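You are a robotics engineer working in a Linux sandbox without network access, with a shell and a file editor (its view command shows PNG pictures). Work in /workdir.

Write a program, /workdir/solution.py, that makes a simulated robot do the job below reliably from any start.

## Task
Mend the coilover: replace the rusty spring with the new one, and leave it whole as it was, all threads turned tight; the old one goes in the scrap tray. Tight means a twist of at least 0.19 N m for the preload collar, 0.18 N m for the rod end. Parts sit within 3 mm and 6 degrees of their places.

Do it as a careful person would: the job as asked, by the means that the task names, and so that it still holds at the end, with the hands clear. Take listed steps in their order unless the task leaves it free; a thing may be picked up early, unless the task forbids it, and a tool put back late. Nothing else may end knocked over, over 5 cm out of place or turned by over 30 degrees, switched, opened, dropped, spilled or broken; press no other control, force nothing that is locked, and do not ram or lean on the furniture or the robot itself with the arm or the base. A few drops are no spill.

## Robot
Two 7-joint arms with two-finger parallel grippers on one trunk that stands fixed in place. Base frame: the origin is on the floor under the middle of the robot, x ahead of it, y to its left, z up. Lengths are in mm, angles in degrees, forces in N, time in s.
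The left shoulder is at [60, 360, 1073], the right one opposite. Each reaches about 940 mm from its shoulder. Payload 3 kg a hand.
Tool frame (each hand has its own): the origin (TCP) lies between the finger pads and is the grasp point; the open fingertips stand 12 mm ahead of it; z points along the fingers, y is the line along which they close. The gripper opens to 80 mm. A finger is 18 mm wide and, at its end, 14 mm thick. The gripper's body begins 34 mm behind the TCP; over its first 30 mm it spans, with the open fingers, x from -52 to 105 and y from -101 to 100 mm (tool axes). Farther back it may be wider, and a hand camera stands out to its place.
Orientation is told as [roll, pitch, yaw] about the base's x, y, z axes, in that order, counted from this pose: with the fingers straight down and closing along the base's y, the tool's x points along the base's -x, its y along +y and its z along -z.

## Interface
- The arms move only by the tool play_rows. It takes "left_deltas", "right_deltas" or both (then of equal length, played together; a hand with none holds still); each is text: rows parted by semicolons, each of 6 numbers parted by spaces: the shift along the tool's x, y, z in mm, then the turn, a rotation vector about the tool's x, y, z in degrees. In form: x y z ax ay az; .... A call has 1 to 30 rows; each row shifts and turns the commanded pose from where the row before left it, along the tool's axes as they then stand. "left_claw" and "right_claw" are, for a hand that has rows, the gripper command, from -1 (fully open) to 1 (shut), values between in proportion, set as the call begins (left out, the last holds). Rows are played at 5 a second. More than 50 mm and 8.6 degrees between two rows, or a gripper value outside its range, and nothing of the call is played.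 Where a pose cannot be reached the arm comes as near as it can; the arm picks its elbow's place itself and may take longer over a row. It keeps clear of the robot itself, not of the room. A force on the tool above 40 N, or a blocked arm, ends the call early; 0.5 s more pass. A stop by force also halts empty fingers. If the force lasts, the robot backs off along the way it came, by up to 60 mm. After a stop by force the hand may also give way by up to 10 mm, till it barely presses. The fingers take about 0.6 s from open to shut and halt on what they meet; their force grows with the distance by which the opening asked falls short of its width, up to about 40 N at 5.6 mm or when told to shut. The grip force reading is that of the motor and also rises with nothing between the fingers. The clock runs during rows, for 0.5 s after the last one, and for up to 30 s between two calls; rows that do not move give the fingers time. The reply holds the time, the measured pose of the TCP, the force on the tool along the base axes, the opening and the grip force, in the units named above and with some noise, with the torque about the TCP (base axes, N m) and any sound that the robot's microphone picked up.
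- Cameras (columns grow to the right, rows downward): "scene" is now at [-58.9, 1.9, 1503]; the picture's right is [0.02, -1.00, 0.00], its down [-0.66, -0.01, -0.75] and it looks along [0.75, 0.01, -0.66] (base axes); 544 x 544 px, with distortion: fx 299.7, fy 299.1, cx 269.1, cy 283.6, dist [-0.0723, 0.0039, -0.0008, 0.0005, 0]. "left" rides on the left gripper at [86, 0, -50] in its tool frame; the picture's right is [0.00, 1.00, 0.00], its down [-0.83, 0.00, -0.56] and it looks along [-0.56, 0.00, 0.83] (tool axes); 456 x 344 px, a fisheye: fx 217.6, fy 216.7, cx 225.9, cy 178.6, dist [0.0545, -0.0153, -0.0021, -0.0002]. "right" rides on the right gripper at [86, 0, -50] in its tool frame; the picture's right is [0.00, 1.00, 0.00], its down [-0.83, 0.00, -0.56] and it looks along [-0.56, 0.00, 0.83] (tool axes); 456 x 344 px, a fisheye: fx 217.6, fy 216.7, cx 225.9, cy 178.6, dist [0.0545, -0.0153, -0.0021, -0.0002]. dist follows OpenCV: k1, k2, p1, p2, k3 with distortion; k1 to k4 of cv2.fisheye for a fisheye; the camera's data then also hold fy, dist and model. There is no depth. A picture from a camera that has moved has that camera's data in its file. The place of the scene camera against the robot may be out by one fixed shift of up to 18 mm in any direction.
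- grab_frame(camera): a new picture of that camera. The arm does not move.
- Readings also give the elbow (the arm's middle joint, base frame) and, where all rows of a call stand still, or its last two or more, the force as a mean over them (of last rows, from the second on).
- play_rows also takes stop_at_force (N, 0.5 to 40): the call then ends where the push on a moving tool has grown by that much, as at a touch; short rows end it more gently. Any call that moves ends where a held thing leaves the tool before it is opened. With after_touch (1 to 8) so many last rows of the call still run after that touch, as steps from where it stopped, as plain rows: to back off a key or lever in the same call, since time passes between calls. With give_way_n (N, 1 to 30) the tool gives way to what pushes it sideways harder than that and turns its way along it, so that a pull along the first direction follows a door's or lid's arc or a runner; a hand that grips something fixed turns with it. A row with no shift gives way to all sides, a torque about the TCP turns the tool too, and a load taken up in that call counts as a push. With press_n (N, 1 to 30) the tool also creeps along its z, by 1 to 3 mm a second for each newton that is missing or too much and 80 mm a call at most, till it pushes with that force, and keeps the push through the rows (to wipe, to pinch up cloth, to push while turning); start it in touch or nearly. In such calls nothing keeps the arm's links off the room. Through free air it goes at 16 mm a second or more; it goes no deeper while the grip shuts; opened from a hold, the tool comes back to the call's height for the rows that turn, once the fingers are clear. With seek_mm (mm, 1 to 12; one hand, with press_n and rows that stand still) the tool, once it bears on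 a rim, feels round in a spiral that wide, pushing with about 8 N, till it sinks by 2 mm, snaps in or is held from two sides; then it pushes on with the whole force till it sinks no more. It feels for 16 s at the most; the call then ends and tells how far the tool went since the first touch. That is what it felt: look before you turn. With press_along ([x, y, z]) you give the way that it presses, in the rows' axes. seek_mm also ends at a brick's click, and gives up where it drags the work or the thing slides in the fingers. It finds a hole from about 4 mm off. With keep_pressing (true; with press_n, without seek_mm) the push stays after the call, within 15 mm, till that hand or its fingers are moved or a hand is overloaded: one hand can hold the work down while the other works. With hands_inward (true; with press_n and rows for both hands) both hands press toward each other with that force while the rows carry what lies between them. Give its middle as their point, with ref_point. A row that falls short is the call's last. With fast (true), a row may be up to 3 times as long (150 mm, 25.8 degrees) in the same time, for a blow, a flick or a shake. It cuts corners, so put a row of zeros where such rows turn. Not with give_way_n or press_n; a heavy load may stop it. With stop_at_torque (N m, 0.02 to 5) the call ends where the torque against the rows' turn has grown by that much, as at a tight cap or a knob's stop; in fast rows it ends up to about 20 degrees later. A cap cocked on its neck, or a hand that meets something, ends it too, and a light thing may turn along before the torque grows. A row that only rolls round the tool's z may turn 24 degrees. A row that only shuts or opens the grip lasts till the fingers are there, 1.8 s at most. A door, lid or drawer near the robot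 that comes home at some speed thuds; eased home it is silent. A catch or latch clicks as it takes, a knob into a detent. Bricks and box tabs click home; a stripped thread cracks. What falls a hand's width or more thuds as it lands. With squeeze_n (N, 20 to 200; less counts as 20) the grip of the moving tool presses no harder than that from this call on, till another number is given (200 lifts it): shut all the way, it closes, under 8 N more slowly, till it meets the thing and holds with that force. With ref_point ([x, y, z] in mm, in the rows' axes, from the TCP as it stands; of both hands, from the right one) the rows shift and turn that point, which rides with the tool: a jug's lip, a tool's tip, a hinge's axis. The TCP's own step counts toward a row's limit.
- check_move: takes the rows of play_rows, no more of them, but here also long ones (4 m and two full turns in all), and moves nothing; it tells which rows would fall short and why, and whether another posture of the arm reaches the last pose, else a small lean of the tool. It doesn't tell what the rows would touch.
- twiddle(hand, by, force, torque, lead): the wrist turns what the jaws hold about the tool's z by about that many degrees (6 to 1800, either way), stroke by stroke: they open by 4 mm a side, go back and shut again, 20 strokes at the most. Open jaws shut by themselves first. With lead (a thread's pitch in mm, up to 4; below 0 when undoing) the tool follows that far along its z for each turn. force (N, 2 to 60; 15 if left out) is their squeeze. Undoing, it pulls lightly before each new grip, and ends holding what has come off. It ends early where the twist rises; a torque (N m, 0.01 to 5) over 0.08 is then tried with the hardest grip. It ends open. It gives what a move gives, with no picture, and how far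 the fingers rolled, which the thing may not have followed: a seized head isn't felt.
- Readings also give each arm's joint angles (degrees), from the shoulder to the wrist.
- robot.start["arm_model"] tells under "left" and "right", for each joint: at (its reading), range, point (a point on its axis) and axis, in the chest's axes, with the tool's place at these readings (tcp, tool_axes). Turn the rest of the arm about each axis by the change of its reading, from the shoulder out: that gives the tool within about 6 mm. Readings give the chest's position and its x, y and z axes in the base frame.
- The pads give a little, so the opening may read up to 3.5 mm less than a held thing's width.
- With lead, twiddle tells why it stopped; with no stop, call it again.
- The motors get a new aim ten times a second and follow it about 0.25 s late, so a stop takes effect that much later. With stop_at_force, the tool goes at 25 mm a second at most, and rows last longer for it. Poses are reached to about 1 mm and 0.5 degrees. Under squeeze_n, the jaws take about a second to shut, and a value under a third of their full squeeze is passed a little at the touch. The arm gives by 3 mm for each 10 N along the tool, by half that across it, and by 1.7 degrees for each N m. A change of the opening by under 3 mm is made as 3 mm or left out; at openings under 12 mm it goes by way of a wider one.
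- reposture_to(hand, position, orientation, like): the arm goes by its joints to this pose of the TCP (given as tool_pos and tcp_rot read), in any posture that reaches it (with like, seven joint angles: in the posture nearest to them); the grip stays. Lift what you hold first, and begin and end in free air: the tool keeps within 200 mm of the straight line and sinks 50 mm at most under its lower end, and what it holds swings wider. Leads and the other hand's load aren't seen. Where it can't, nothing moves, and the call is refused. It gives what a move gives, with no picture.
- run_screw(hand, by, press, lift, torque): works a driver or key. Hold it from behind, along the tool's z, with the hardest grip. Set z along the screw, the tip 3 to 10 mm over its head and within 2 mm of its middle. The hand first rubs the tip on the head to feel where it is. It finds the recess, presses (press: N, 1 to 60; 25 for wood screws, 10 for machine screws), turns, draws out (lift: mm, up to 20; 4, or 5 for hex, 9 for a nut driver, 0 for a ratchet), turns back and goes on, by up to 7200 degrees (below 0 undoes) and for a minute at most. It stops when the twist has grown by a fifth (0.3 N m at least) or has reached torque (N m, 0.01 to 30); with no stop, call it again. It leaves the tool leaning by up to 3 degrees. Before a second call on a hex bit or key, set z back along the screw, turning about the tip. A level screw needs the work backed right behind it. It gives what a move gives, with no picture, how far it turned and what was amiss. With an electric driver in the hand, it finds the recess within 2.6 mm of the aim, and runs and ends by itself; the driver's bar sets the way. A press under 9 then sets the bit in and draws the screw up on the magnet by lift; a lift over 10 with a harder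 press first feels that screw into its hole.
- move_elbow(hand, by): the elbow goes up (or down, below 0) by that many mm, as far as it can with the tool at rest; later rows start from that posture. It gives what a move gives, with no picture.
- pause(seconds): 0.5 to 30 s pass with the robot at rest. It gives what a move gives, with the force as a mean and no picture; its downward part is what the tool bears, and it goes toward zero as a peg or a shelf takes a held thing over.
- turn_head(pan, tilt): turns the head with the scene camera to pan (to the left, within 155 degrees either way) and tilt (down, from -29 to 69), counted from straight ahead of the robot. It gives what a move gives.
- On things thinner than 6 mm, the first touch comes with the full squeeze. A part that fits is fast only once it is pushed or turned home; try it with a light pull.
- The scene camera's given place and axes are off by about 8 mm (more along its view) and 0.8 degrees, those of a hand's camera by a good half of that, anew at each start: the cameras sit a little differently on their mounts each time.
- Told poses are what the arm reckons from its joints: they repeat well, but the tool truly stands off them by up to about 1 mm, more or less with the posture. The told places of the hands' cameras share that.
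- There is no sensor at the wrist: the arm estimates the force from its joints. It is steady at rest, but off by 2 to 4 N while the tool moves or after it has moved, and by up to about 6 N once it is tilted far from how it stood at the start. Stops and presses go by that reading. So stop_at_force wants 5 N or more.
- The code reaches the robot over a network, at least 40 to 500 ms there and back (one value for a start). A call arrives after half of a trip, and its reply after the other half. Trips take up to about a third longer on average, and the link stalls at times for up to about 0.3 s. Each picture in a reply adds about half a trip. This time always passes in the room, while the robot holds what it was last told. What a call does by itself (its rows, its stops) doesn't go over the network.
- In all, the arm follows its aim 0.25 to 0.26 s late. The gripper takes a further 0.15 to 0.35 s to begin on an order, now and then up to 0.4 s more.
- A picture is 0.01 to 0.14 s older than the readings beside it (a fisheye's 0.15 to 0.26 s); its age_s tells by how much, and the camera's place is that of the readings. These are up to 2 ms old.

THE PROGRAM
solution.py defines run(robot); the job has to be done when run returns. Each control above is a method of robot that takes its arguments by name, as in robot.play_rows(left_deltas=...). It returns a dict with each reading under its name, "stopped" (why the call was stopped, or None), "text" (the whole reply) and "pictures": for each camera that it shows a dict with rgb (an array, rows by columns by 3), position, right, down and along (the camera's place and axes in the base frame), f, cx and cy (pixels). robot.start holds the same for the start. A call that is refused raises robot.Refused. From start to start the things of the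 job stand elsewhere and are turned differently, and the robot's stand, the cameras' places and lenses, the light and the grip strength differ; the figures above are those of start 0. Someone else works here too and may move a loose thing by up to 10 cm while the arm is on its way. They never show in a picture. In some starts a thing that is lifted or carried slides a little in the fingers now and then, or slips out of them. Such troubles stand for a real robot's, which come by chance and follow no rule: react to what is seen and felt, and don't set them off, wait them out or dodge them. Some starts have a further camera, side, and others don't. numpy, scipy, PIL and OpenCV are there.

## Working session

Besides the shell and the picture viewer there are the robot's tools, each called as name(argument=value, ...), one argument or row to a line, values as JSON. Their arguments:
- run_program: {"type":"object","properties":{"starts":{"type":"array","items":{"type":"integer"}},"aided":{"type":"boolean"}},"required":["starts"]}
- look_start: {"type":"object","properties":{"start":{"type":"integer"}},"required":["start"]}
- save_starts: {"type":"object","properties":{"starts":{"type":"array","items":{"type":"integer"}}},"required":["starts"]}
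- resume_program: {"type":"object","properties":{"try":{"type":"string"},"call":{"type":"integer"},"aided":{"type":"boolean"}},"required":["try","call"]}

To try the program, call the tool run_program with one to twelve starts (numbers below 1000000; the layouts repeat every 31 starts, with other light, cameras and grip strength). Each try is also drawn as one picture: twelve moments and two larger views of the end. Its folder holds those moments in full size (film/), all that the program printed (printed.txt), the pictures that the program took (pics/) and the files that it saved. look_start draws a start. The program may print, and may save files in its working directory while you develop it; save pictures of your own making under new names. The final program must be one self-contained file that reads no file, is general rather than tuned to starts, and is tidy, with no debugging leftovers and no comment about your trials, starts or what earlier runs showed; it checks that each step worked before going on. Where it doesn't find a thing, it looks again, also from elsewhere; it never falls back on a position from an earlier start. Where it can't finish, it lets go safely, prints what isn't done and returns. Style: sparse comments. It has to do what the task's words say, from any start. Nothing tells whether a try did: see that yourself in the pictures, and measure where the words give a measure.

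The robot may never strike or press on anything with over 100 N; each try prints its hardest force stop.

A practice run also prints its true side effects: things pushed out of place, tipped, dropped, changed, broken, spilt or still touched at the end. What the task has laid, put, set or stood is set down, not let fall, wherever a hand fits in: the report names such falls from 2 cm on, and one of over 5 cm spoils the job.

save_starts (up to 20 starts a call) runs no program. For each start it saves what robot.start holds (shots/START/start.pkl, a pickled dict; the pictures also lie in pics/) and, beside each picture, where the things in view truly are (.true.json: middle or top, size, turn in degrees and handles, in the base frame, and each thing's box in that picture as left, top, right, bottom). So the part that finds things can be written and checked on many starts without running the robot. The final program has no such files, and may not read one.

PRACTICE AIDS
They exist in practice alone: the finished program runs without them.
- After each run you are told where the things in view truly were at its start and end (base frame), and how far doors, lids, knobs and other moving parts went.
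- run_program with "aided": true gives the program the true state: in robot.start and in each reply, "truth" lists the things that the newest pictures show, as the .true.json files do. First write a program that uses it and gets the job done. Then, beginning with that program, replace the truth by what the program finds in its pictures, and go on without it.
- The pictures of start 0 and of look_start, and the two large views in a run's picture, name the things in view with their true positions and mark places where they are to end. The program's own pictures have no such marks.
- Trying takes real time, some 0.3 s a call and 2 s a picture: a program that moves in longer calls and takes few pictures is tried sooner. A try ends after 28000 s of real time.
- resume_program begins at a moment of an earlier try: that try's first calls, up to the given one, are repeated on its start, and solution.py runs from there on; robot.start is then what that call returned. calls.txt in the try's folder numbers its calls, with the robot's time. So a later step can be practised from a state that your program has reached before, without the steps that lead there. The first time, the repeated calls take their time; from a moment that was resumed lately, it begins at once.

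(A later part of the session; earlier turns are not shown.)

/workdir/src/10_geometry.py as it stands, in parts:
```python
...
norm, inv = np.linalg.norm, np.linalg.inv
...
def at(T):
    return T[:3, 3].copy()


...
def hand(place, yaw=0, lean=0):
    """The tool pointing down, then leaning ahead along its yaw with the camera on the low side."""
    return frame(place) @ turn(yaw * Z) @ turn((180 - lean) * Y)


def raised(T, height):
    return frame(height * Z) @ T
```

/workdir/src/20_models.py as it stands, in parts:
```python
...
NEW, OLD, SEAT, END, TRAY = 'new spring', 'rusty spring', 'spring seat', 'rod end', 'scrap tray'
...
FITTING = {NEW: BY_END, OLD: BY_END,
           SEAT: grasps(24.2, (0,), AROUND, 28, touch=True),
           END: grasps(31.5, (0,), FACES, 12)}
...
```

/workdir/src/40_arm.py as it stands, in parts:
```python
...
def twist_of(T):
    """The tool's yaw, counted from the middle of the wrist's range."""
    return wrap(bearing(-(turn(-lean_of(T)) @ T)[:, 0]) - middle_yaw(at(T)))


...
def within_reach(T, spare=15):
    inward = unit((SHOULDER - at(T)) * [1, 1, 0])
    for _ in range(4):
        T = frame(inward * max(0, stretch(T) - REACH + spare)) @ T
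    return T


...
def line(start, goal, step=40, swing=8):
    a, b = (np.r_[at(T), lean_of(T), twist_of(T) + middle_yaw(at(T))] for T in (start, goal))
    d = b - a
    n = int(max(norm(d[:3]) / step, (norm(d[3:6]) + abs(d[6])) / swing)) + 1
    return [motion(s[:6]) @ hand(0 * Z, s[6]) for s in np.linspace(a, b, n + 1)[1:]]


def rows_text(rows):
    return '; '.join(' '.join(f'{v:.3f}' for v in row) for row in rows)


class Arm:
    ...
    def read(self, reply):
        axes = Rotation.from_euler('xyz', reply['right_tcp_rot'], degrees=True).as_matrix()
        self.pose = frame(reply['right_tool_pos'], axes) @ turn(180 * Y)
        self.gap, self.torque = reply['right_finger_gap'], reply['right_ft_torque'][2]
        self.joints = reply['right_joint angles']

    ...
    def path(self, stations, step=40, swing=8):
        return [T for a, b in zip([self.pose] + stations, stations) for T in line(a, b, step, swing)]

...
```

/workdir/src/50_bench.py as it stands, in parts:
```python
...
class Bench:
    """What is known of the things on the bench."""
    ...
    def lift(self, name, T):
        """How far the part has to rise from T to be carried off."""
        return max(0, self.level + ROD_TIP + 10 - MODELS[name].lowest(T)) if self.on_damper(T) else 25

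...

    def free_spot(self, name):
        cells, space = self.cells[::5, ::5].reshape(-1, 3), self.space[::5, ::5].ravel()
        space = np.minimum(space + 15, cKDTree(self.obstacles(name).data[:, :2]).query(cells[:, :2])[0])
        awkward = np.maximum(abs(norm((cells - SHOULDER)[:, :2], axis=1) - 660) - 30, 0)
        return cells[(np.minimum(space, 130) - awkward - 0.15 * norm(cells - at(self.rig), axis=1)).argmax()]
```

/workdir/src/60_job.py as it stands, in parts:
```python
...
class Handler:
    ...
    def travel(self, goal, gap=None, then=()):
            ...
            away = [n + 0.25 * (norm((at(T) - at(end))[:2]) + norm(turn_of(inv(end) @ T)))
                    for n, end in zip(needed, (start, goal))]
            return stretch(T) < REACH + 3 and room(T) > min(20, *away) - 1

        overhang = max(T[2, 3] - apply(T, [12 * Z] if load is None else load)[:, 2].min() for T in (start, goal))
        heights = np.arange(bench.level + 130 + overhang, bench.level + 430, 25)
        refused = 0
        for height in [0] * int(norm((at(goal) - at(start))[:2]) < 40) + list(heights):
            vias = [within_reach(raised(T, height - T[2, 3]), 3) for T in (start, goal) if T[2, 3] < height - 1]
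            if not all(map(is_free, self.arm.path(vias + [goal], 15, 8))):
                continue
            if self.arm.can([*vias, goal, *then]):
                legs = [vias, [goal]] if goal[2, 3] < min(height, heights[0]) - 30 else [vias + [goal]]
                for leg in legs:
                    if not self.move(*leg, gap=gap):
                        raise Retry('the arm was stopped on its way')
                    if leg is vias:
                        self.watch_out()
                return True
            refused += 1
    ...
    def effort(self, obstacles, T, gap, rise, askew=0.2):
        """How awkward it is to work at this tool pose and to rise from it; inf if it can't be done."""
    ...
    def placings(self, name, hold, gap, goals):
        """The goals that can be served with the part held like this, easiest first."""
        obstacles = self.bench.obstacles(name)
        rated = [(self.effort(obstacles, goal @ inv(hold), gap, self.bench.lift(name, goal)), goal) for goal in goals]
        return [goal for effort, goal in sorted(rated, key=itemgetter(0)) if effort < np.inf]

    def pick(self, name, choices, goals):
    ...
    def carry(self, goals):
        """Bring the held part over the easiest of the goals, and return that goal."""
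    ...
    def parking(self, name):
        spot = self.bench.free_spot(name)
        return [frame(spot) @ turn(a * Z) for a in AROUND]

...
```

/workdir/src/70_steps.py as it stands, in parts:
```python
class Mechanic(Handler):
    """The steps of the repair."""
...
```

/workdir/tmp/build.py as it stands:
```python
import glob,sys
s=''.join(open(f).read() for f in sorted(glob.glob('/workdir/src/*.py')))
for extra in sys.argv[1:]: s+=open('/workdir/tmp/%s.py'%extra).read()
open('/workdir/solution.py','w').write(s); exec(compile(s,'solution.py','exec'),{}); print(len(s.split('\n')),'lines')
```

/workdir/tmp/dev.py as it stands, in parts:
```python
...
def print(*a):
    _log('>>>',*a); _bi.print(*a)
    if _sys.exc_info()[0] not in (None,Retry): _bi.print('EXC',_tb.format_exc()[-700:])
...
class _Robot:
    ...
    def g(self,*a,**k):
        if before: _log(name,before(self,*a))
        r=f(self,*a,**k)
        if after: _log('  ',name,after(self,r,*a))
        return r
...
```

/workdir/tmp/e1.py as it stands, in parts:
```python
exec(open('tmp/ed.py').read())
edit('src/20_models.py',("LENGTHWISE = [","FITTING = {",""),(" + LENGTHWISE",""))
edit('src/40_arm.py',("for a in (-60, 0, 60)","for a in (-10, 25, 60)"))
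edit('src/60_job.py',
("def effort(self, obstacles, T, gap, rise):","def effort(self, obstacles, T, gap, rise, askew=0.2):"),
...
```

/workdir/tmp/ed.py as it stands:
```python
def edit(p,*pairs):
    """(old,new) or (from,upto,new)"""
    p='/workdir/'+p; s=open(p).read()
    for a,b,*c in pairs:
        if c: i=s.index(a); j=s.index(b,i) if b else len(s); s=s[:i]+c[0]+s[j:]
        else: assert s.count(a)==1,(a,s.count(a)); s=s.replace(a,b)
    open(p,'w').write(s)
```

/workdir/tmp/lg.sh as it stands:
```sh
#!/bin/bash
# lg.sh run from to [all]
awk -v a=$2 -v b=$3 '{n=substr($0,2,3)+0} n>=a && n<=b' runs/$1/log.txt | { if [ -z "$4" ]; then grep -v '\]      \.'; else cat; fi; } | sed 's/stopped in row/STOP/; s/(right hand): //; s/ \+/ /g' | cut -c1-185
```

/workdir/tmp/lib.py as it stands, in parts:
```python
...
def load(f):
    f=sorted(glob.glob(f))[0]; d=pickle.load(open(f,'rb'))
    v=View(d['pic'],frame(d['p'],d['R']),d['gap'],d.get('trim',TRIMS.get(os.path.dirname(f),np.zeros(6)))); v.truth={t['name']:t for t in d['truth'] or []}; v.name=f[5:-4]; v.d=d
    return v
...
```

run_program(
  starts=[95,98,100,102,105,108],
  aided=true,
)

```text
start 95: the program ran to its end; ended at 590 s after 333 calls; force stops 0; side effects: none; picture: runs/043_start95/film.png
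truly, at the start (base frame, mm): damper middle [808.0, -130.0, 850.0], turned -90.0 degrees; spring guide middle [808.0, -130.0, 822.0], turned -89.0 degrees; bump stop middle [808.0, -130.0, 893.0], turned -90.0 degrees; spring middle [652.0, -166.0, 793.0], turned -59.0 degrees; top spring seat middle [808.0, -130.0, 929.0], turned -90.0 degrees; preload collar middle [808.0, -130.0, 810.0], turned -90.0 degrees; rod end middle [808.0, -130.0, 960.0], turned -90.0 degrees; rusty spring middle [808.0, -130.0, 872.0], turned -90.0 degrees; scrap top [822.0, 85.0, 744.0], turned -90.0 degrees; scrap tray middle [822.0, 85.0, 760.0], turned -90.0 degrees
truly, at the end (base frame, mm): damper middle [808.0, -131.0, 850.0], turned -93.0 degrees; spring guide middle [807.0, -130.0, 822.0], turned -93.0 degrees; bump stop middle [808.0, -130.0, 894.0], turned -92.0 degrees; spring middle [808.0, -130.0, 872.0], turned -68.0 degrees; top spring seat middle [808.0, -130.0, 929.0], turned -79.0 degrees; preload collar middle [808.0, -131.0, 810.0], turned -93.0 degrees; rod end middle [808.0, -131.0, 960.0], turned 88.0 degrees; rusty spring middle [816.0, 62.0, 797.0], turned -74.0 degrees; scrap top [822.0, 85.0, 744.0], turned -90.0 degrees
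The coilover is mended.

start 98: the program ran to its end; ended at 520 s after 310 calls; force stops 0; side effects: none; picture: runs/043_start98/film.png
truly, at the start (base frame, mm): damper middle [808.0, -130.0, 850.0], turned -90.0 degrees; spring guide middle [808.0, -130.0, 822.0], turned -89.0 degrees; bump stop middle [808.0, -130.0, 893.0], turned -90.0 degrees; spring middle [688.0, -59.0, 793.0], turned -58.0 degrees; top spring seat middle [808.0, -130.0, 929.0], turned -90.0 degrees; preload collar middle [808.0, -130.0, 810.0], turned -90.0 degrees; rod end middle [808.0, -130.0, 960.0], turned -90.0 degrees; rusty spring middle [808.0, -130.0, 872.0], turned -90.0 degrees; scrap top [822.0, 85.0, 744.0], turned -90.0 degrees; peg board middle [793.0, -420.0, 749.0], turned -90.0 degrees
truly, at the end (base frame, mm): damper middle [808.0, -131.0, 850.0], turned -93.0 degrees; spring guide middle [808.0, -131.0, 822.0], turned -93.0 degrees; bump stop middle [808.0, -131.0, 894.0], turned -89.0 degrees; spring middle [809.0, -131.0, 872.0], turned -70.0 degrees; top spring seat middle [808.0, -130.0, 929.0], turned -60.0 degrees; preload collar middle [808.0, -131.0, 810.0], turned -93.0 degrees; rod end middle [808.0, -131.0, 960.0], turned 87.0 degrees; rusty spring middle [813.0, 65.0, 797.0], turned -164.0 degrees; scrap top [822.0, 85.0, 744.0], turned -90.0 degrees
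The coilover is mended.

start 100: the program ran to its end; ended at 534 s after 307 calls; force stops 0; side effects: none; picture: runs/043_start100/film.png
truly, at the start (base frame, mm): damper middle [808.0, -230.0, 850.0], turned -90.0 degrees; bump stop middle [808.0, -230.0, 893.0], turned -90.0 degrees; spring middle [916.0, -349.0, 793.0], turned 55.0 degrees; top spring seat middle [808.0, -230.0, 929.0], turned -90.0 degrees; preload collar middle [808.0, -230.0, 810.0], turned -90.0 degrees; rod end middle [808.0, -230.0, 960.0], turned -90.0 degrees; rusty spring middle [808.0, -230.0, 872.0], turned -90.0 degrees; scrap top [822.0, -15.0, 744.0], turned -90.0 degrees
truly, at the end (base frame, mm): damper middle [808.0, -230.0, 850.0], turned -93.0 degrees; bump stop middle [808.0, -230.0, 894.0], turned -92.0 degrees; spring middle [808.0, -231.0, 872.0], turned 55.0 degrees; top spring seat middle [808.0, -231.0, 929.0], turned -77.0 degrees; preload collar middle [808.0, -230.0, 810.0], turned -93.0 degrees; rod end middle [808.0, -230.0, 960.0], turned 87.0 degrees; rusty spring middle [811.0, -18.0, 797.0], turned -172.0 degrees; scrap top [822.0, -15.0, 744.0], turned -90.0 degrees
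The coilover is mended.

start 102: the program ran to its end; ended at 2445 s after 1026 calls; force stops 0; side effects: co end on the floor; picture: runs/043_start102/film.png
truly, at the start (base frame, mm): damper middle [808.0, -130.0, 850.0], turned -90.0 degrees; spring guide middle [808.0, -130.0, 822.0], turned -89.0 degrees; bump stop middle [808.0, -130.0, 893.0], turned -90.0 degrees; spring middle [638.0, -201.0, 793.0], turned 82.0 degrees; top spring seat middle [808.0, -130.0, 929.0], turned -90.0 degrees; preload collar middle [808.0, -130.0, 810.0], turned -90.0 degrees; rod end middle [808.0, -130.0, 960.0], turned -90.0 degrees; rusty spring middle [808.0, -130.0, 872.0], turned -90.0 degrees; scrap top [822.0, 85.0, 744.0], turned -90.0 degrees
truly, at the end (base frame, mm): damper middle [808.0, -130.0, 850.0], turned -88.0 degrees; spring guide middle [808.0, -130.0, 822.0], turned -87.0 degrees; bump stop middle [808.0, -129.0, 893.0], turned -88.0 degrees; spring middle [638.0, -201.0, 793.0], turned 82.0 degrees; top spring seat middle [808.0, -130.0, 929.0], turned -88.0 degrees; preload collar middle [808.0, -130.0, 810.0], turned -88.0 degrees; rod end middle [-88.0, -502.0, 7.0], turned -41.0 degrees; rusty spring middle [808.0, -130.0, 872.0], turned -88.0 degrees; scrap top [822.0, 85.0, 744.0], turned -90.0 degrees
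Held up: the rod end slipped out of the fingers.
Held up: the rod end is nowhere to be seen.
Held up: the rod end is nowhere to be seen.
Held up: the rod end is nowhere to be seen.
Held up: the rod end is nowhere to be seen.
Held up: the rod end is nowhere to be seen.
Held up: the rod end is nowhere to be seen.
Held up: the rod end is nowhere to be seen.
Held up: the rod end is nowhere to be seen.
Held up: the rod end is nowhere to be seen.
Held up: the rod end is nowhere to be seen.
Held up: the rod end is nowhere to be seen.
Not done: take off the rod end; take off the spring seat; put the rusty spring in the tray; fit the new spring; refit the spring seat; refit and tighten the rod end; see that the rusty spring is still in the tray.

start 105: the program ran to its end; ended at 494 s after 308 calls; force stops 0; side effects: none; picture: runs/043_start105/film.png
truly, at the start (base frame, mm): damper middle [808.0, -130.0, 850.0], turned -90.0 degrees; bump stop middle [808.0, -130.0, 893.0], turned -90.0 degrees; spring middle [698.0, -188.0, 793.0], turned 50.0 degrees; top spring seat middle [808.0, -130.0, 929.0], turned -90.0 degrees; preload collar middle [808.0, -130.0, 810.0], turned -90.0 degrees; rod end middle [808.0, -130.0, 960.0], turned -90.0 degrees; rusty spring middle [808.0, -130.0, 872.0], turned -90.0 degrees; scrap top [822.0, 85.0, 744.0], turned -90.0 degrees
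truly, at the end (base frame, mm): damper middle [808.0, -130.0, 850.0], turned -93.0 degrees; bump stop middle [808.0, -130.0, 894.0], turned -94.0 degrees; spring middle [808.0, -130.0, 872.0], turned 45.0 degrees; top spring seat middle [808.0, -131.0, 929.0], turned -59.0 degrees; preload collar middle [808.0, -130.0, 810.0], turned -93.0 degrees; rod end middle [808.0, -130.0, 960.0], turned 87.0 degrees; rusty spring middle [814.0, 65.0, 797.0], turned -76.0 degrees; scrap top [822.0, 85.0, 744.0], turned -90.0 degrees
The coilover is mended.

start 108: the program ran to its end; ended at 608 s after 354 calls; force stops 0; side effects: none; picture: runs/043_start108/film.png
truly, at the start (base frame, mm): damper middle [808.0, -230.0, 850.0], turned -90.0 degrees; spring guide middle [808.0, -230.0, 822.0], turned -89.0 degrees; bump stop middle [808.0, -230.0, 893.0], turned -90.0 degrees; spring middle [962.0, -377.0, 793.0], turned -28.0 degrees; top spring seat middle [808.0, -230.0, 929.0], turned -90.0 degrees; preload collar middle [808.0, -230.0, 810.0], turned -90.0 degrees; rod end middle [808.0, -230.0, 960.0], turned -90.0 degrees; rusty spring middle [808.0, -230.0, 872.0], turned -90.0 degrees; scrap top [822.0, -15.0, 744.0], turned -90.0 degrees
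truly, at the end (base frame, mm): damper middle [808.0, -230.0, 850.0], turned -93.0 degrees; bump stop middle [808.0, -230.0, 894.0], turned -94.0 degrees; spring middle [808.0, -229.0, 872.0], turned -5.0 degrees; top spring seat middle [808.0, -229.0, 929.0], turned -73.0 degrees; preload collar middle [808.0, -230.0, 810.0], turned -93.0 degrees; rod end middle [808.0, -230.0, 960.0], turned 84.0 degrees; rusty spring middle [811.0, -16.0, 797.0], turned -165.0 degrees; scrap top [822.0, -15.0, 744.0], turned -90.0 degrees
Held up: the rusty spring slipped out of the fingers.
Held up: the spring seat slipped out of the fingers.
The coilover is mended.
```

```bash
cd /workdir; n=$(grep -m1 "slipped" runs/043_start102/log.txt | cut -c2-4); bash tmp/lg.sh 043_start102 $((n-6)) $((n+8)) all | cut -c1-175; grep -c bears_out runs/043_start102/log.txt; grep -h "heard" runs/043_start102/log.txt | cut -c1-14,110-260; bash tmp/lg.sh 043_start95 85 130 | cut -c1-150 | head -30
```

```text
[ 83 165] . [806.6, -128.2, 985.3] [-0.2, 0.0, -144.8] F [0.9, -0.4, -0.8] Tz -0.05 gap 11.1 q [ -1 59 40 49 -33 81 -187]
[ 84 165] look 010_is_caught
[ 84 165] is_caught False
[ 85 165] look 011_remove_end
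[ 85 165] gauge q 0.43 [-0.5 -0.7 31. ] turn [-0. -0.1 -0. ] [ 805.8 -127.9 975.7] yaw -145 tilt 0 ERR [-0.2 1.1 0.7] (yaw 35 tilt 0)
[ 86 167] . [806.6, -128.4, 989.6] [-0.2, 0.0, -144.8] F [0.6, -0.3, -0.4] Tz -0.17 gap 11.1 q [ -1 58 40 48 -33 82 -187]
[ 86 167] free_spot [630. -30. 739.5]
[ 88 174] . [630.7, -29.5, 1001.9] [0.1, 0.0, 29.6] F [0.6, 0.2, 0.1] Tz -0.03 gap 0.0 q [ 12 24 21 97 -10 60 6] heard: thud STOP 27 the held thing left the tool; the commande
[ 89 174] . [630.8, -29.6, 1001.6] [0.1, 0.1, 29.7] F [0.8, 0.2, 0.0] Tz -0.03 gap 0.0 q [ 12 24 21 97 -10 60 6] heard: thud, thud
[ 89 174] >>> Held up: the rod end slipped out of the fingers.
[ 90 176] . [630.8, -29.6, 1001.6] [0.1, 0.1, 29.7] F [0.6, 0.2, 0.0] Tz -0.04 gap 36.0 q [ 12 24 21 97 -10 60 6]
[ 91 177] . [630.8, -29.5, 1031.9] [0.1, 0.1, 29.7] F [-0.4, -0.4, 0.3] Tz -0.02 gap 36.0 q [12 23 21 95 -9 64 6]
[ 93 179] . [570.7, -64.6, 999.5] [-0.1, -8.1, 29.8] F [0.6, 0.1, -1.1] Tz -0.03 gap 80.1 q [ 8 9 22 122 -5 42 4]
[ 94 179] look 012_locate
[ 96 183] . [643.2, -97.0, 999.2] [0.2, -8.0, 100.3] F [-0.1, 0.2, -0.8] Tz -0.07 gap 80.1 q [ -3 21 28 105 -2 55 -76]
[ 97 183] look 013_locate
[ 97 183] on_bench rod end q 0.25 [ 501.4 -181.4 761.4] yaw 89 tilt 0 ERR [589.4 320.6 754.4] (yaw -41 tilt 96)
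48
[ 88   174]    97 -10  60   6] heard: thud stopped in row 27 (right hand): the held thing left the tool; the commanded pose is now the measured one
[ 89   174]    97 -10  60   6] heard: thud, thud
[ 85 169] look 011_remove_end
[ 85 169] gauge q 0.31 [ 0.7 0.6 32.3] turn [ 0. 1. -0.] [ 809.9 -132.7 974.6] yaw -145 tilt 1 ERR [ 0.9 -1.7 -0.4] (yaw 35 tilt 1)
[ 86 171] free_spot [630. 10. 739.9]
[ 89 178] look 012_watch_out
[ 89 178] match new spring q 0.52 [ 652.8 -166.1 792.8] yaw -58 tilt 0 ERR [ 0.8 -0.1 -0.2] (yaw -59 tilt 0)
[ 91 182] look 013_has_slid
[ 91 182] gauge q 0.53 [-0.1 -0.3 32.3] turn [ 0. -0.8 0. ] [630.6 10. 784.7] yaw 30 tilt 0 ERR [ 1.6 0. -0.3] (yaw -150 tilt 0)
[ 91 182] has_slid False hold [ 0. 0. 31.5] [630.3 10.2 785.5] yaw 30 tilt 0 ERR [1.3 0.2 0.5] (yaw -150 tilt 0)
[ 92 186] lower 0.9
[ 93 186] look 014_has_slid
[ 93 186] gauge q 0.39 [ 0.6 -0.3 32.3] turn [ 0. -0.2 -0. ] [630.4 10.1 761.4] yaw 30 tilt 1 ERR [ 1.4 -0.9 0.4] (yaw -150 tilt 0)
[ 93 186] has_slid False hold [ 0. 0. 31.5] [630.5 10.5 762.2] yaw 30 tilt 0 ERR [ 1.5 -0.5 1.2] (yaw -150 tilt 0)
[ 95 190] =====STEP remove_seat
[ 95 190] free_spot [ 690. -320. 739.9]
[ 97 193] close_on spring seat grasp [ 0. 0. 24.2] lean 0 twist -60
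[ 98 193] look 015_confirm
[ 98 193] on_axis spring seat q 0.31 [ 808.9 -131.6 929.1] yaw -2 tilt 0 ERR [ 0.9 -1.6 0.1] (yaw -89 tilt 0)
[101 199] look 016_confirm
[101 199] on_axis spring seat q 0.43 [ 809.4 -131.4 929.2] yaw 2 tilt 0 ERR [ 1.4 -1.4 0.2] (yaw -89 tilt 0)
[105 205] look 017_close_on
[105 205] gauge q 0.43 [ 0.1 0.1 24.1] turn [-0. 0.8 -0. ] [ 809.5 -131.2 928.6] yaw 2 tilt 1 ERR [ 1.5 -1.2 -0.4] (yaw -88 tilt 0)
[106 205] look 018_remove_seat
[109 210] look 019_spring_is_down
[109 210] band change 0.47
[109 210] spring_is_down True [809.0, -131.0, 872.0]
[113 216] look 020_watch_out
[113 216] match new spring q 0.50 [ 653.8 -166.8 792.8] yaw -58 tilt 0 ERR [ 1.8 -0.8 -0.2] (yaw -59 tilt 0)
[115 221] look 021_has_slid
[115 221] gauge q 0.56 [-0. 0.2 23.9] turn [ 0. -0.1 0. ] [ 690. -320. 775.2] yaw -0 tilt 1 ERR [ 1. -1. -0.8] (yaw -89 tilt 0)
[115 221] has_slid False hold [-0. 0. 24.2] [ 689.9 -320.2 774.9] yaw -0 tilt 0 ERR [ 0.9 -1.2 -1.1] (yaw -89 tilt 0)
```

View /workdir/runs/043_start102/film.png

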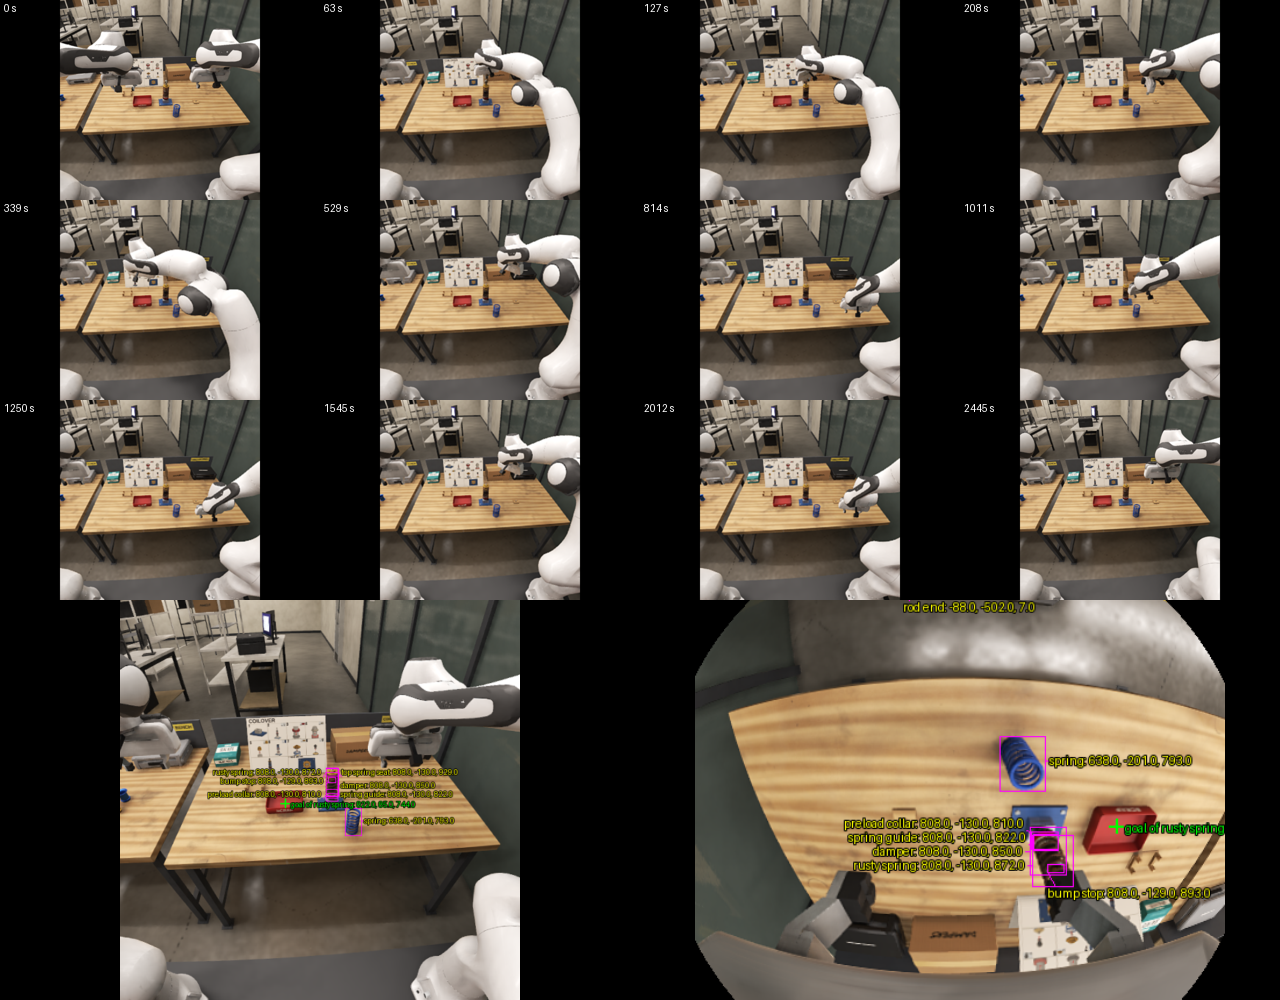

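```bash
cd /workdir && cp -r src tmp/src_043 && python3 - <<'E'
exec(open('tmp/ed.py').read())
edit('src/40_arm.py',("def rows_text(",'''def route(start, goal, height, slant):
    """Stations at this height over both ends; the one over a low end is drawn along the way by the share slant."""
    vias = []
    for T, other in ((start, goal), (goal, start)):
        if T[2, 3] < height - 1:
            near, far = (raised(end, height - end[2, 3]) for end in (T, other))
            way = [near] + line(near, far, 5) * int(T[2, 3] < other[2, 3] - 80)
            vias.append(within_reach(way[int(slant * len(way))], 3))
    return vias


def rows_text('''))
edit('src/60_job.py',
("            vias = [within_reach(raised(T, height","            if self.arm.can([*vias",'''            for slant in (0.7, 0.5, 0.3, 0) if self.held and not refused else (0,):
                vias = route(start, goal, height, slant)
                if all(map(is_free, self.arm.path(vias + [goal], 15, 8))):
                    break
            else:
                continue
'''),
("""        rated = [(self.effort(obstacles, goal @ inv(hold), gap, self.bench.lift(name, goal)), goal) for goal in goals]
        return [goal for effort, goal in sorted(rated, key=itemgetter(0)) if effort < np.inf]
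""","""
        def cost(goal):
            T = goal @ inv(hold)
            swing = abs(twist_of(T) - twist_of(self.arm.pose))
            return self.effort(obstacles, T, gap, self.bench.lift(name, goal)) + max(swing - 50, 0) / 50

        return [goal for goal in sorted(goals, key=cost) if cost(goal) < np.inf]
"""))
edit('src/50_bench.py',
("    def free_spot(self, name):\n","    def free_spot(self, name):\n        \"\"\"A roomy place in easy reach, near the coilover and well in from the front of the bench.\"\"\"\n"),
("        return cells[(np.minimum(space, 130) - awkward - 0.15 * norm(cells - at(self.rig), axis=1)).argmax()]",
 "        awkward += np.maximum(self.rig[0, 3] - 115 - cells[:, 0], 0) + 0.15 * norm(cells - at(self.rig), axis=1)\n        return cells[(np.minimum(space, 130) - awkward).argmax()]"))
E
cat > tmp/t15.py <<'E'
exec(open('/workdir/tmp/lib.py').read())
class A(Arm):
    def __init__(s): s.gap=11
    def can(s,x): return True
    def move(s,*st,**k): s.log+=[np.rint(at(T)).astype(int).tolist() for T in st]; s.pose=st[-1]; return True
_r=route
def route(*a): global SL; SL=a[3]; return _r(*a)
for r in sorted(glob.glob('runs/04[12]_*')):
    d,bb,trim=pickle.load(open(sorted(glob.glob(r+'/state_*.pk'))[2],'rb')); b=Bench(bb['rig']); b.__dict__.update(bb)
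    m=Mechanic.__new__(Mechanic); m.__dict__.update(d); m.bench=b; m.arm=A(); m.watch_out=lambda:0; out='%s rig %d new %s'%(r[-2:],b.rig[1,3],np.rint(at(b.where[NEW])[:2]))
    for name,yaw in ((END,-145),(SEAT,5)):
        T=b.where.pop(name); g=FITTING[name][0]; m.held,m.hold,m.width=name,inv(g.pose),g.width; m.arm.gap=g.width-1
        m.arm.pose=hand(at(T)+(g.pose[2,3]+b.lift(name,T))*Z,yaw-(b.rig[1,3]<-150)*8); m.has_slid=lambda:False; m.arm.log=[]
        goal=m.carry(m.parking(name)); b.where[name]=goal; out+=' | %s tw %d sl %.1f h %d'%(at(goal)[:2],twist_of(m.arm.pose),SL,m.arm.log[0][2])
    print(out)
print(time.process_time())
E
python3 tmp/t15.py
```

```text
62 rig -129 new [ 689. -189.] | [ 690. -330.] tw 104 sl 0.7 h 1001 | [ 700. -520.] tw -43 sl 0.7 h 994
63 rig -130 new [ 676. -203.] | [ 750. -310.] tw 102 sl 0.3 h 1001 | [ 700. -520.] tw -43 sl 0.7 h 993
64 rig -129 new [ 652. -166.] | [ 700. -310.] tw 102 sl 0.7 h 1001 | [ 700. -520.] tw -43 sl 0.7 h 994
65 rig -130 new [ 679. -214.] | [ 700. -520.] tw 106 sl 0.7 h 1001 | [ 690. -350.] tw -13 sl 0.3 h 994
66 rig -129 new [703. -32.] | [ 690. -300.] tw 101 sl 0.7 h 1002 | [ 700. -510.] tw -44 sl 0.7 h 994
67 rig -130 new [688. -59.] | [ 690. -300.] tw 101 sl 0.7 h 1000 | [ 710. -530.] tw -43 sl 0.7 h 993
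68 rig -181 new [ 922. -320.] | [ 690. -360.] tw 107 sl 0.7 h 1001 | [ 700. -570.] tw -39 sl 0.7 h 993
69 rig -230 new [ 918. -351.] | [ 700. -410.] tw 111 sl 0.7 h 1001 | [ 690. -630.] tw -49 sl 0.7 h 994
70 rig -180 new [ 766. -354.] | [ 700. -590.] tw 96 sl 0.7 h 1001 | [690. -80.] tw -36 sl 0.3 h 994
71 rig -131 new [ 639. -203.] | [ 730. -310.] tw 102 sl 0.5 h 1001 | [ 700. -510.] tw -44 sl 0.7 h 994
72 rig -128 new [ 826. -310.] | [ 690. -280.] tw 84 sl 0.5 h 1001 | [ 700. -540.] tw -42 sl 0.7 h 993
73 rig -130 new [ 840. -296.] | [ 690. -300.] tw 101 sl 0.7 h 1001 | [ 700. -520.] tw -43 sl 0.7 h 994
74 rig -130 new [ 697. -188.] | [ 700. -330.] tw 104 sl 0.7 h 1000 | [ 700. -520.] tw -43 sl 0.7 h 993
75 rig -128 new [ 717. -264.] | [ 700. -540.] tw 107 sl 0.7 h 1001 | [ 690. -130.] tw -18 sl 0.3 h 993
76 rig -180 new [ 816. -341.] | [ 690. -320.] tw 88 sl 0.3 h 1001 | [ 700. -570.] tw -39 sl 0.7 h 994
77 rig -229 new [ 963. -378.] | [ 700. -410.] tw 111 sl 0.7 h 1001 | [ 700. -620.] tw -35 sl 0.7 h 993
6.374673956
```

```bash
cd /workdir; python3 tmp/build.py dev
```

```text
1523 lines
```

run_program(
  starts=[102,77,33,94,96,101,106],
  aided=true,
)

```text
start 102: the program ran to its end; ended at 669 s after 391 calls; force stops 0; side effects: none; picture: runs/044_start102/film.png
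truly, at the start (base frame, mm): damper middle [808.0, -130.0, 850.0], turned -90.0 degrees; spring guide middle [808.0, -130.0, 822.0], turned -89.0 degrees; bump stop middle [808.0, -130.0, 893.0], turned -90.0 degrees; spring middle [638.0, -201.0, 793.0], turned 82.0 degrees; top spring seat middle [808.0, -130.0, 929.0], turned -90.0 degrees; preload collar middle [808.0, -130.0, 810.0], turned -90.0 degrees; rod end middle [808.0, -130.0, 960.0], turned -90.0 degrees; rusty spring middle [808.0, -130.0, 872.0], turned -90.0 degrees; scrap top [822.0, 85.0, 744.0], turned -90.0 degrees
truly, at the end (base frame, mm): damper middle [808.0, -130.0, 850.0], turned -93.0 degrees; spring guide middle [808.0, -130.0, 822.0], turned -89.0 degrees; bump stop middle [808.0, -130.0, 894.0], turned -93.0 degrees; spring middle [808.0, -130.0, 872.0], turned 83.0 degrees; top spring seat middle [808.0, -130.0, 929.0], turned -79.0 degrees; preload collar middle [808.0, -130.0, 810.0], turned -93.0 degrees; rod end middle [808.0, -130.0, 960.0], turned -92.0 degrees; rusty spring middle [813.0, 64.0, 797.0], turned -73.0 degrees; scrap top [822.0, 85.0, 744.0], turned -90.0 degrees
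Held up: the rod end slid in the fingers.
Held up: the rod end slipped out of the fingers.
Held up: the rod end slipped out of the fingers.
The coilover is mended.

start 77: the program ran to its end; ended at 474 s after 314 calls; force stops 0; side effects: none; picture: runs/044_start77/film.png
truly, at the start (base frame, mm): damper middle [808.0, -230.0, 850.0], turned -90.0 degrees; spring guide middle [808.0, -230.0, 822.0], turned -89.0 degrees; bump stop middle [808.0, -230.0, 893.0], turned -90.0 degrees; spring middle [962.0, -377.0, 793.0], turned -28.0 degrees; top spring seat middle [808.0, -230.0, 929.0], turned -90.0 degrees; preload collar middle [808.0, -230.0, 810.0], turned -90.0 degrees; rod end middle [808.0, -230.0, 960.0], turned -90.0 degrees; rusty spring middle [808.0, -230.0, 872.0], turned -90.0 degrees; scrap top [822.0, -15.0, 744.0], turned -90.0 degrees
truly, at the end (base frame, mm): damper middle [808.0, -230.0, 850.0], turned -93.0 degrees; spring guide middle [808.0, -230.0, 822.0], turned -93.0 degrees; bump stop middle [808.0, -230.0, 894.0], turned -94.0 degrees; spring middle [809.0, -230.0, 872.0], turned -59.0 degrees; top spring seat middle [808.0, -230.0, 929.0], turned -81.0 degrees; preload collar middle [808.0, -230.0, 810.0], turned -93.0 degrees; rod end middle [808.0, -230.0, 960.0], turned -94.0 degrees; rusty spring middle [811.0, -31.0, 797.0], turned -82.0 degrees; scrap top [822.0, -15.0, 744.0], turned -90.0 degrees
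Held up: the spring seat slipped out of the fingers.
The coilover is mended.

start 33: the program ran to its end; ended at 514 s after 348 calls; force stops 0; side effects: none; picture: runs/044_start33/film.png
truly, at the start (base frame, mm): damper middle [808.0, -130.0, 850.0], turned -90.0 degrees; spring guide middle [808.0, -130.0, 822.0], turned -89.0 degrees; bump stop middle [808.0, -130.0, 893.0], turned -90.0 degrees; spring middle [652.0, -166.0, 793.0], turned -59.0 degrees; top spring seat middle [808.0, -130.0, 929.0], turned -90.0 degrees; preload collar middle [808.0, -130.0, 810.0], turned -90.0 degrees; rod end middle [808.0, -130.0, 960.0], turned -90.0 degrees; rusty spring middle [808.0, -130.0, 872.0], turned -90.0 degrees; scrap top [822.0, 85.0, 744.0], turned -90.0 degrees
truly, at the end (base frame, mm): damper middle [808.0, -130.0, 850.0], turned -93.0 degrees; spring guide middle [808.0, -130.0, 822.0], turned -91.0 degrees; bump stop middle [808.0, -130.0, 894.0], turned -91.0 degrees; spring middle [808.0, -130.0, 872.0], turned -59.0 degrees; top spring seat middle [808.0, -130.0, 929.0], turned -41.0 degrees; preload collar middle [808.0, -130.0, 810.0], turned -93.0 degrees; rod end middle [808.0, -130.0, 960.0], turned -110.0 degrees; rusty spring middle [810.0, 66.0, 797.0], turned -75.0 degrees; scrap top [822.0, 85.0, 744.0], turned -90.0 degrees
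Held up: the spring seat slipped out of the fingers.
The coilover is mended.

start 94: the program ran to its end; ended at 498 s after 312 calls; force stops 0; side effects: none; picture: runs/044_start94/film.png
truly, at the start (base frame, mm): damper middle [808.0, -130.0, 850.0], turned -90.0 degrees; spring guide middle [808.0, -130.0, 822.0], turned -89.0 degrees; bump stop middle [808.0, -130.0, 893.0], turned -90.0 degrees; spring middle [676.0, -203.0, 793.0], turned -172.0 degrees; top spring seat middle [808.0, -130.0, 929.0], turned -90.0 degrees; preload collar middle [808.0, -130.0, 810.0], turned -90.0 degrees; rod end middle [808.0, -130.0, 960.0], turned -90.0 degrees; rusty spring middle [808.0, -130.0, 872.0], turned -90.0 degrees; scrap top [822.0, 85.0, 744.0], turned -90.0 degrees; scrap tray middle [822.0, 85.0, 760.0], turned -90.0 degrees
truly, at the end (base frame, mm): damper middle [808.0, -130.0, 850.0], turned -93.0 degrees; spring guide middle [808.0, -129.0, 822.0], turned -94.0 degrees; bump stop middle [808.0, -130.0, 894.0], turned -92.0 degrees; spring middle [808.0, -130.0, 872.0], turned -179.0 degrees; top spring seat middle [808.0, -130.0, 929.0], turned -82.0 degrees; preload collar middle [808.0, -130.0, 810.0], turned -93.0 degrees; rod end middle [808.0, -130.0, 960.0], turned -92.0 degrees; rusty spring middle [814.0, 64.0, 797.0], turned -76.0 degrees; scrap top [822.0, 85.0, 744.0], turned -90.0 degrees
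The coilover is mended.

start 96: the program ran to its end; ended at 857 s after 480 calls; force stops 0; side effects: none; picture: runs/044_start96/film.png
truly, at the start (base frame, mm): damper middle [808.0, -130.0, 850.0], turned -90.0 degrees; spring guide middle [808.0, -130.0, 822.0], turned -89.0 degrees; bump stop middle [808.0, -130.0, 893.0], turned -90.0 degrees; spring middle [680.0, -213.0, 793.0], turned -76.0 degrees; top spring seat middle [808.0, -130.0, 929.0], turned -90.0 degrees; preload collar middle [808.0, -130.0, 810.0], turned -90.0 degrees; rod end middle [808.0, -130.0, 960.0], turned -90.0 degrees; rusty spring middle [808.0, -130.0, 872.0], turned -90.0 degrees; scrap top [822.0, 85.0, 744.0], turned -90.0 degrees
truly, at the end (base frame, mm): damper middle [808.0, -130.0, 850.0], turned -92.0 degrees; spring guide middle [807.0, -130.0, 822.0], turned -93.0 degrees; bump stop middle [808.0, -130.0, 893.0], turned -92.0 degrees; spring middle [808.0, -130.0, 872.0], turned -82.0 degrees; top spring seat middle [808.0, -130.0, 926.0], turned -146.0 degrees; preload collar middle [808.0, -130.0, 810.0], turned -92.0 degrees; rod end middle [808.0, -130.0, 960.0], turned -12.0 degrees; rusty spring middle [812.0, 65.0, 797.0], turned -78.0 degrees; scrap top [822.0, 85.0, 744.0], turned -90.0 degrees
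Held up: the rod end slipped out of the fingers.
Held up: the rod end is nowhere to be seen.
Held up: the spring seat slipped out of the fingers.
Held up: the spring seat slipped out of the fingers.
Held up: the spring seat slipped out of the fingers.
The coilover is mended.

start 101: the program ran to its end; ended at 558 s after 306 calls; force stops 0; side effects: none; picture: runs/044_start101/film.png
truly, at the start (base frame, mm): damper middle [808.0, -180.0, 850.0], turned -90.0 degrees; spring guide middle [808.0, -180.0, 822.0], turned -89.0 degrees; bump stop middle [808.0, -180.0, 893.0], turned -90.0 degrees; spring middle [766.0, -353.0, 793.0], turned -48.0 degrees; top spring seat middle [808.0, -180.0, 929.0], turned -90.0 degrees; preload collar middle [808.0, -180.0, 810.0], turned -90.0 degrees; rod end middle [808.0, -180.0, 960.0], turned -90.0 degrees; rusty spring middle [808.0, -180.0, 872.0], turned -90.0 degrees; scrap top [822.0, 35.0, 744.0], turned -90.0 degrees
truly, at the end (base frame, mm): damper middle [808.0, -180.0, 850.0], turned -93.0 degrees; spring guide middle [808.0, -180.0, 822.0], turned -91.0 degrees; bump stop middle [808.0, -180.0, 894.0], turned -92.0 degrees; spring middle [808.0, -180.0, 872.0], turned -43.0 degrees; top spring seat middle [808.0, -180.0, 929.0], turned -88.0 degrees; preload collar middle [808.0, -180.0, 810.0], turned -93.0 degrees; rod end middle [808.0, -180.0, 960.0], turned -93.0 degrees; rusty spring middle [808.0, 19.0, 797.0], turned -78.0 degrees; scrap top [822.0, 35.0, 744.0], turned -90.0 degrees
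The coilover is mended.

start 106: the program ran to its end; ended at 594 s after 309 calls; force stops 0; side effects: none; picture: runs/044_start106/film.png
truly, at the start (base frame, mm): damper middle [808.0, -130.0, 850.0], turned -90.0 degrees; spring guide middle [808.0, -130.0, 822.0], turned -89.0 degrees; bump stop middle [808.0, -130.0, 893.0], turned -90.0 degrees; spring middle [717.0, -265.0, 793.0], turned -101.0 degrees; top spring seat middle [808.0, -130.0, 929.0], turned -90.0 degrees; preload collar middle [808.0, -130.0, 810.0], turned -90.0 degrees; rod end middle [808.0, -130.0, 960.0], turned -90.0 degrees; rusty spring middle [808.0, -130.0, 872.0], turned -90.0 degrees; scrap top [822.0, 85.0, 744.0], turned -90.0 degrees
truly, at the end (base frame, mm): damper middle [808.0, -130.0, 850.0], turned -93.0 degrees; spring guide middle [808.0, -130.0, 822.0], turned -92.0 degrees; bump stop middle [808.0, -130.0, 894.0], turned -95.0 degrees; spring middle [808.0, -130.0, 872.0], turned -91.0 degrees; top spring seat middle [808.0, -130.0, 929.0], turned -56.0 degrees; preload collar middle [808.0, -130.0, 810.0], turned -93.0 degrees; rod end middle [808.0, -130.0, 960.0], turned -92.0 degrees; rusty spring middle [812.0, 65.0, 797.0], turned -79.0 degrees; scrap top [822.0, 85.0, 744.0], turned -90.0 degrees
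The coilover is mended.
```

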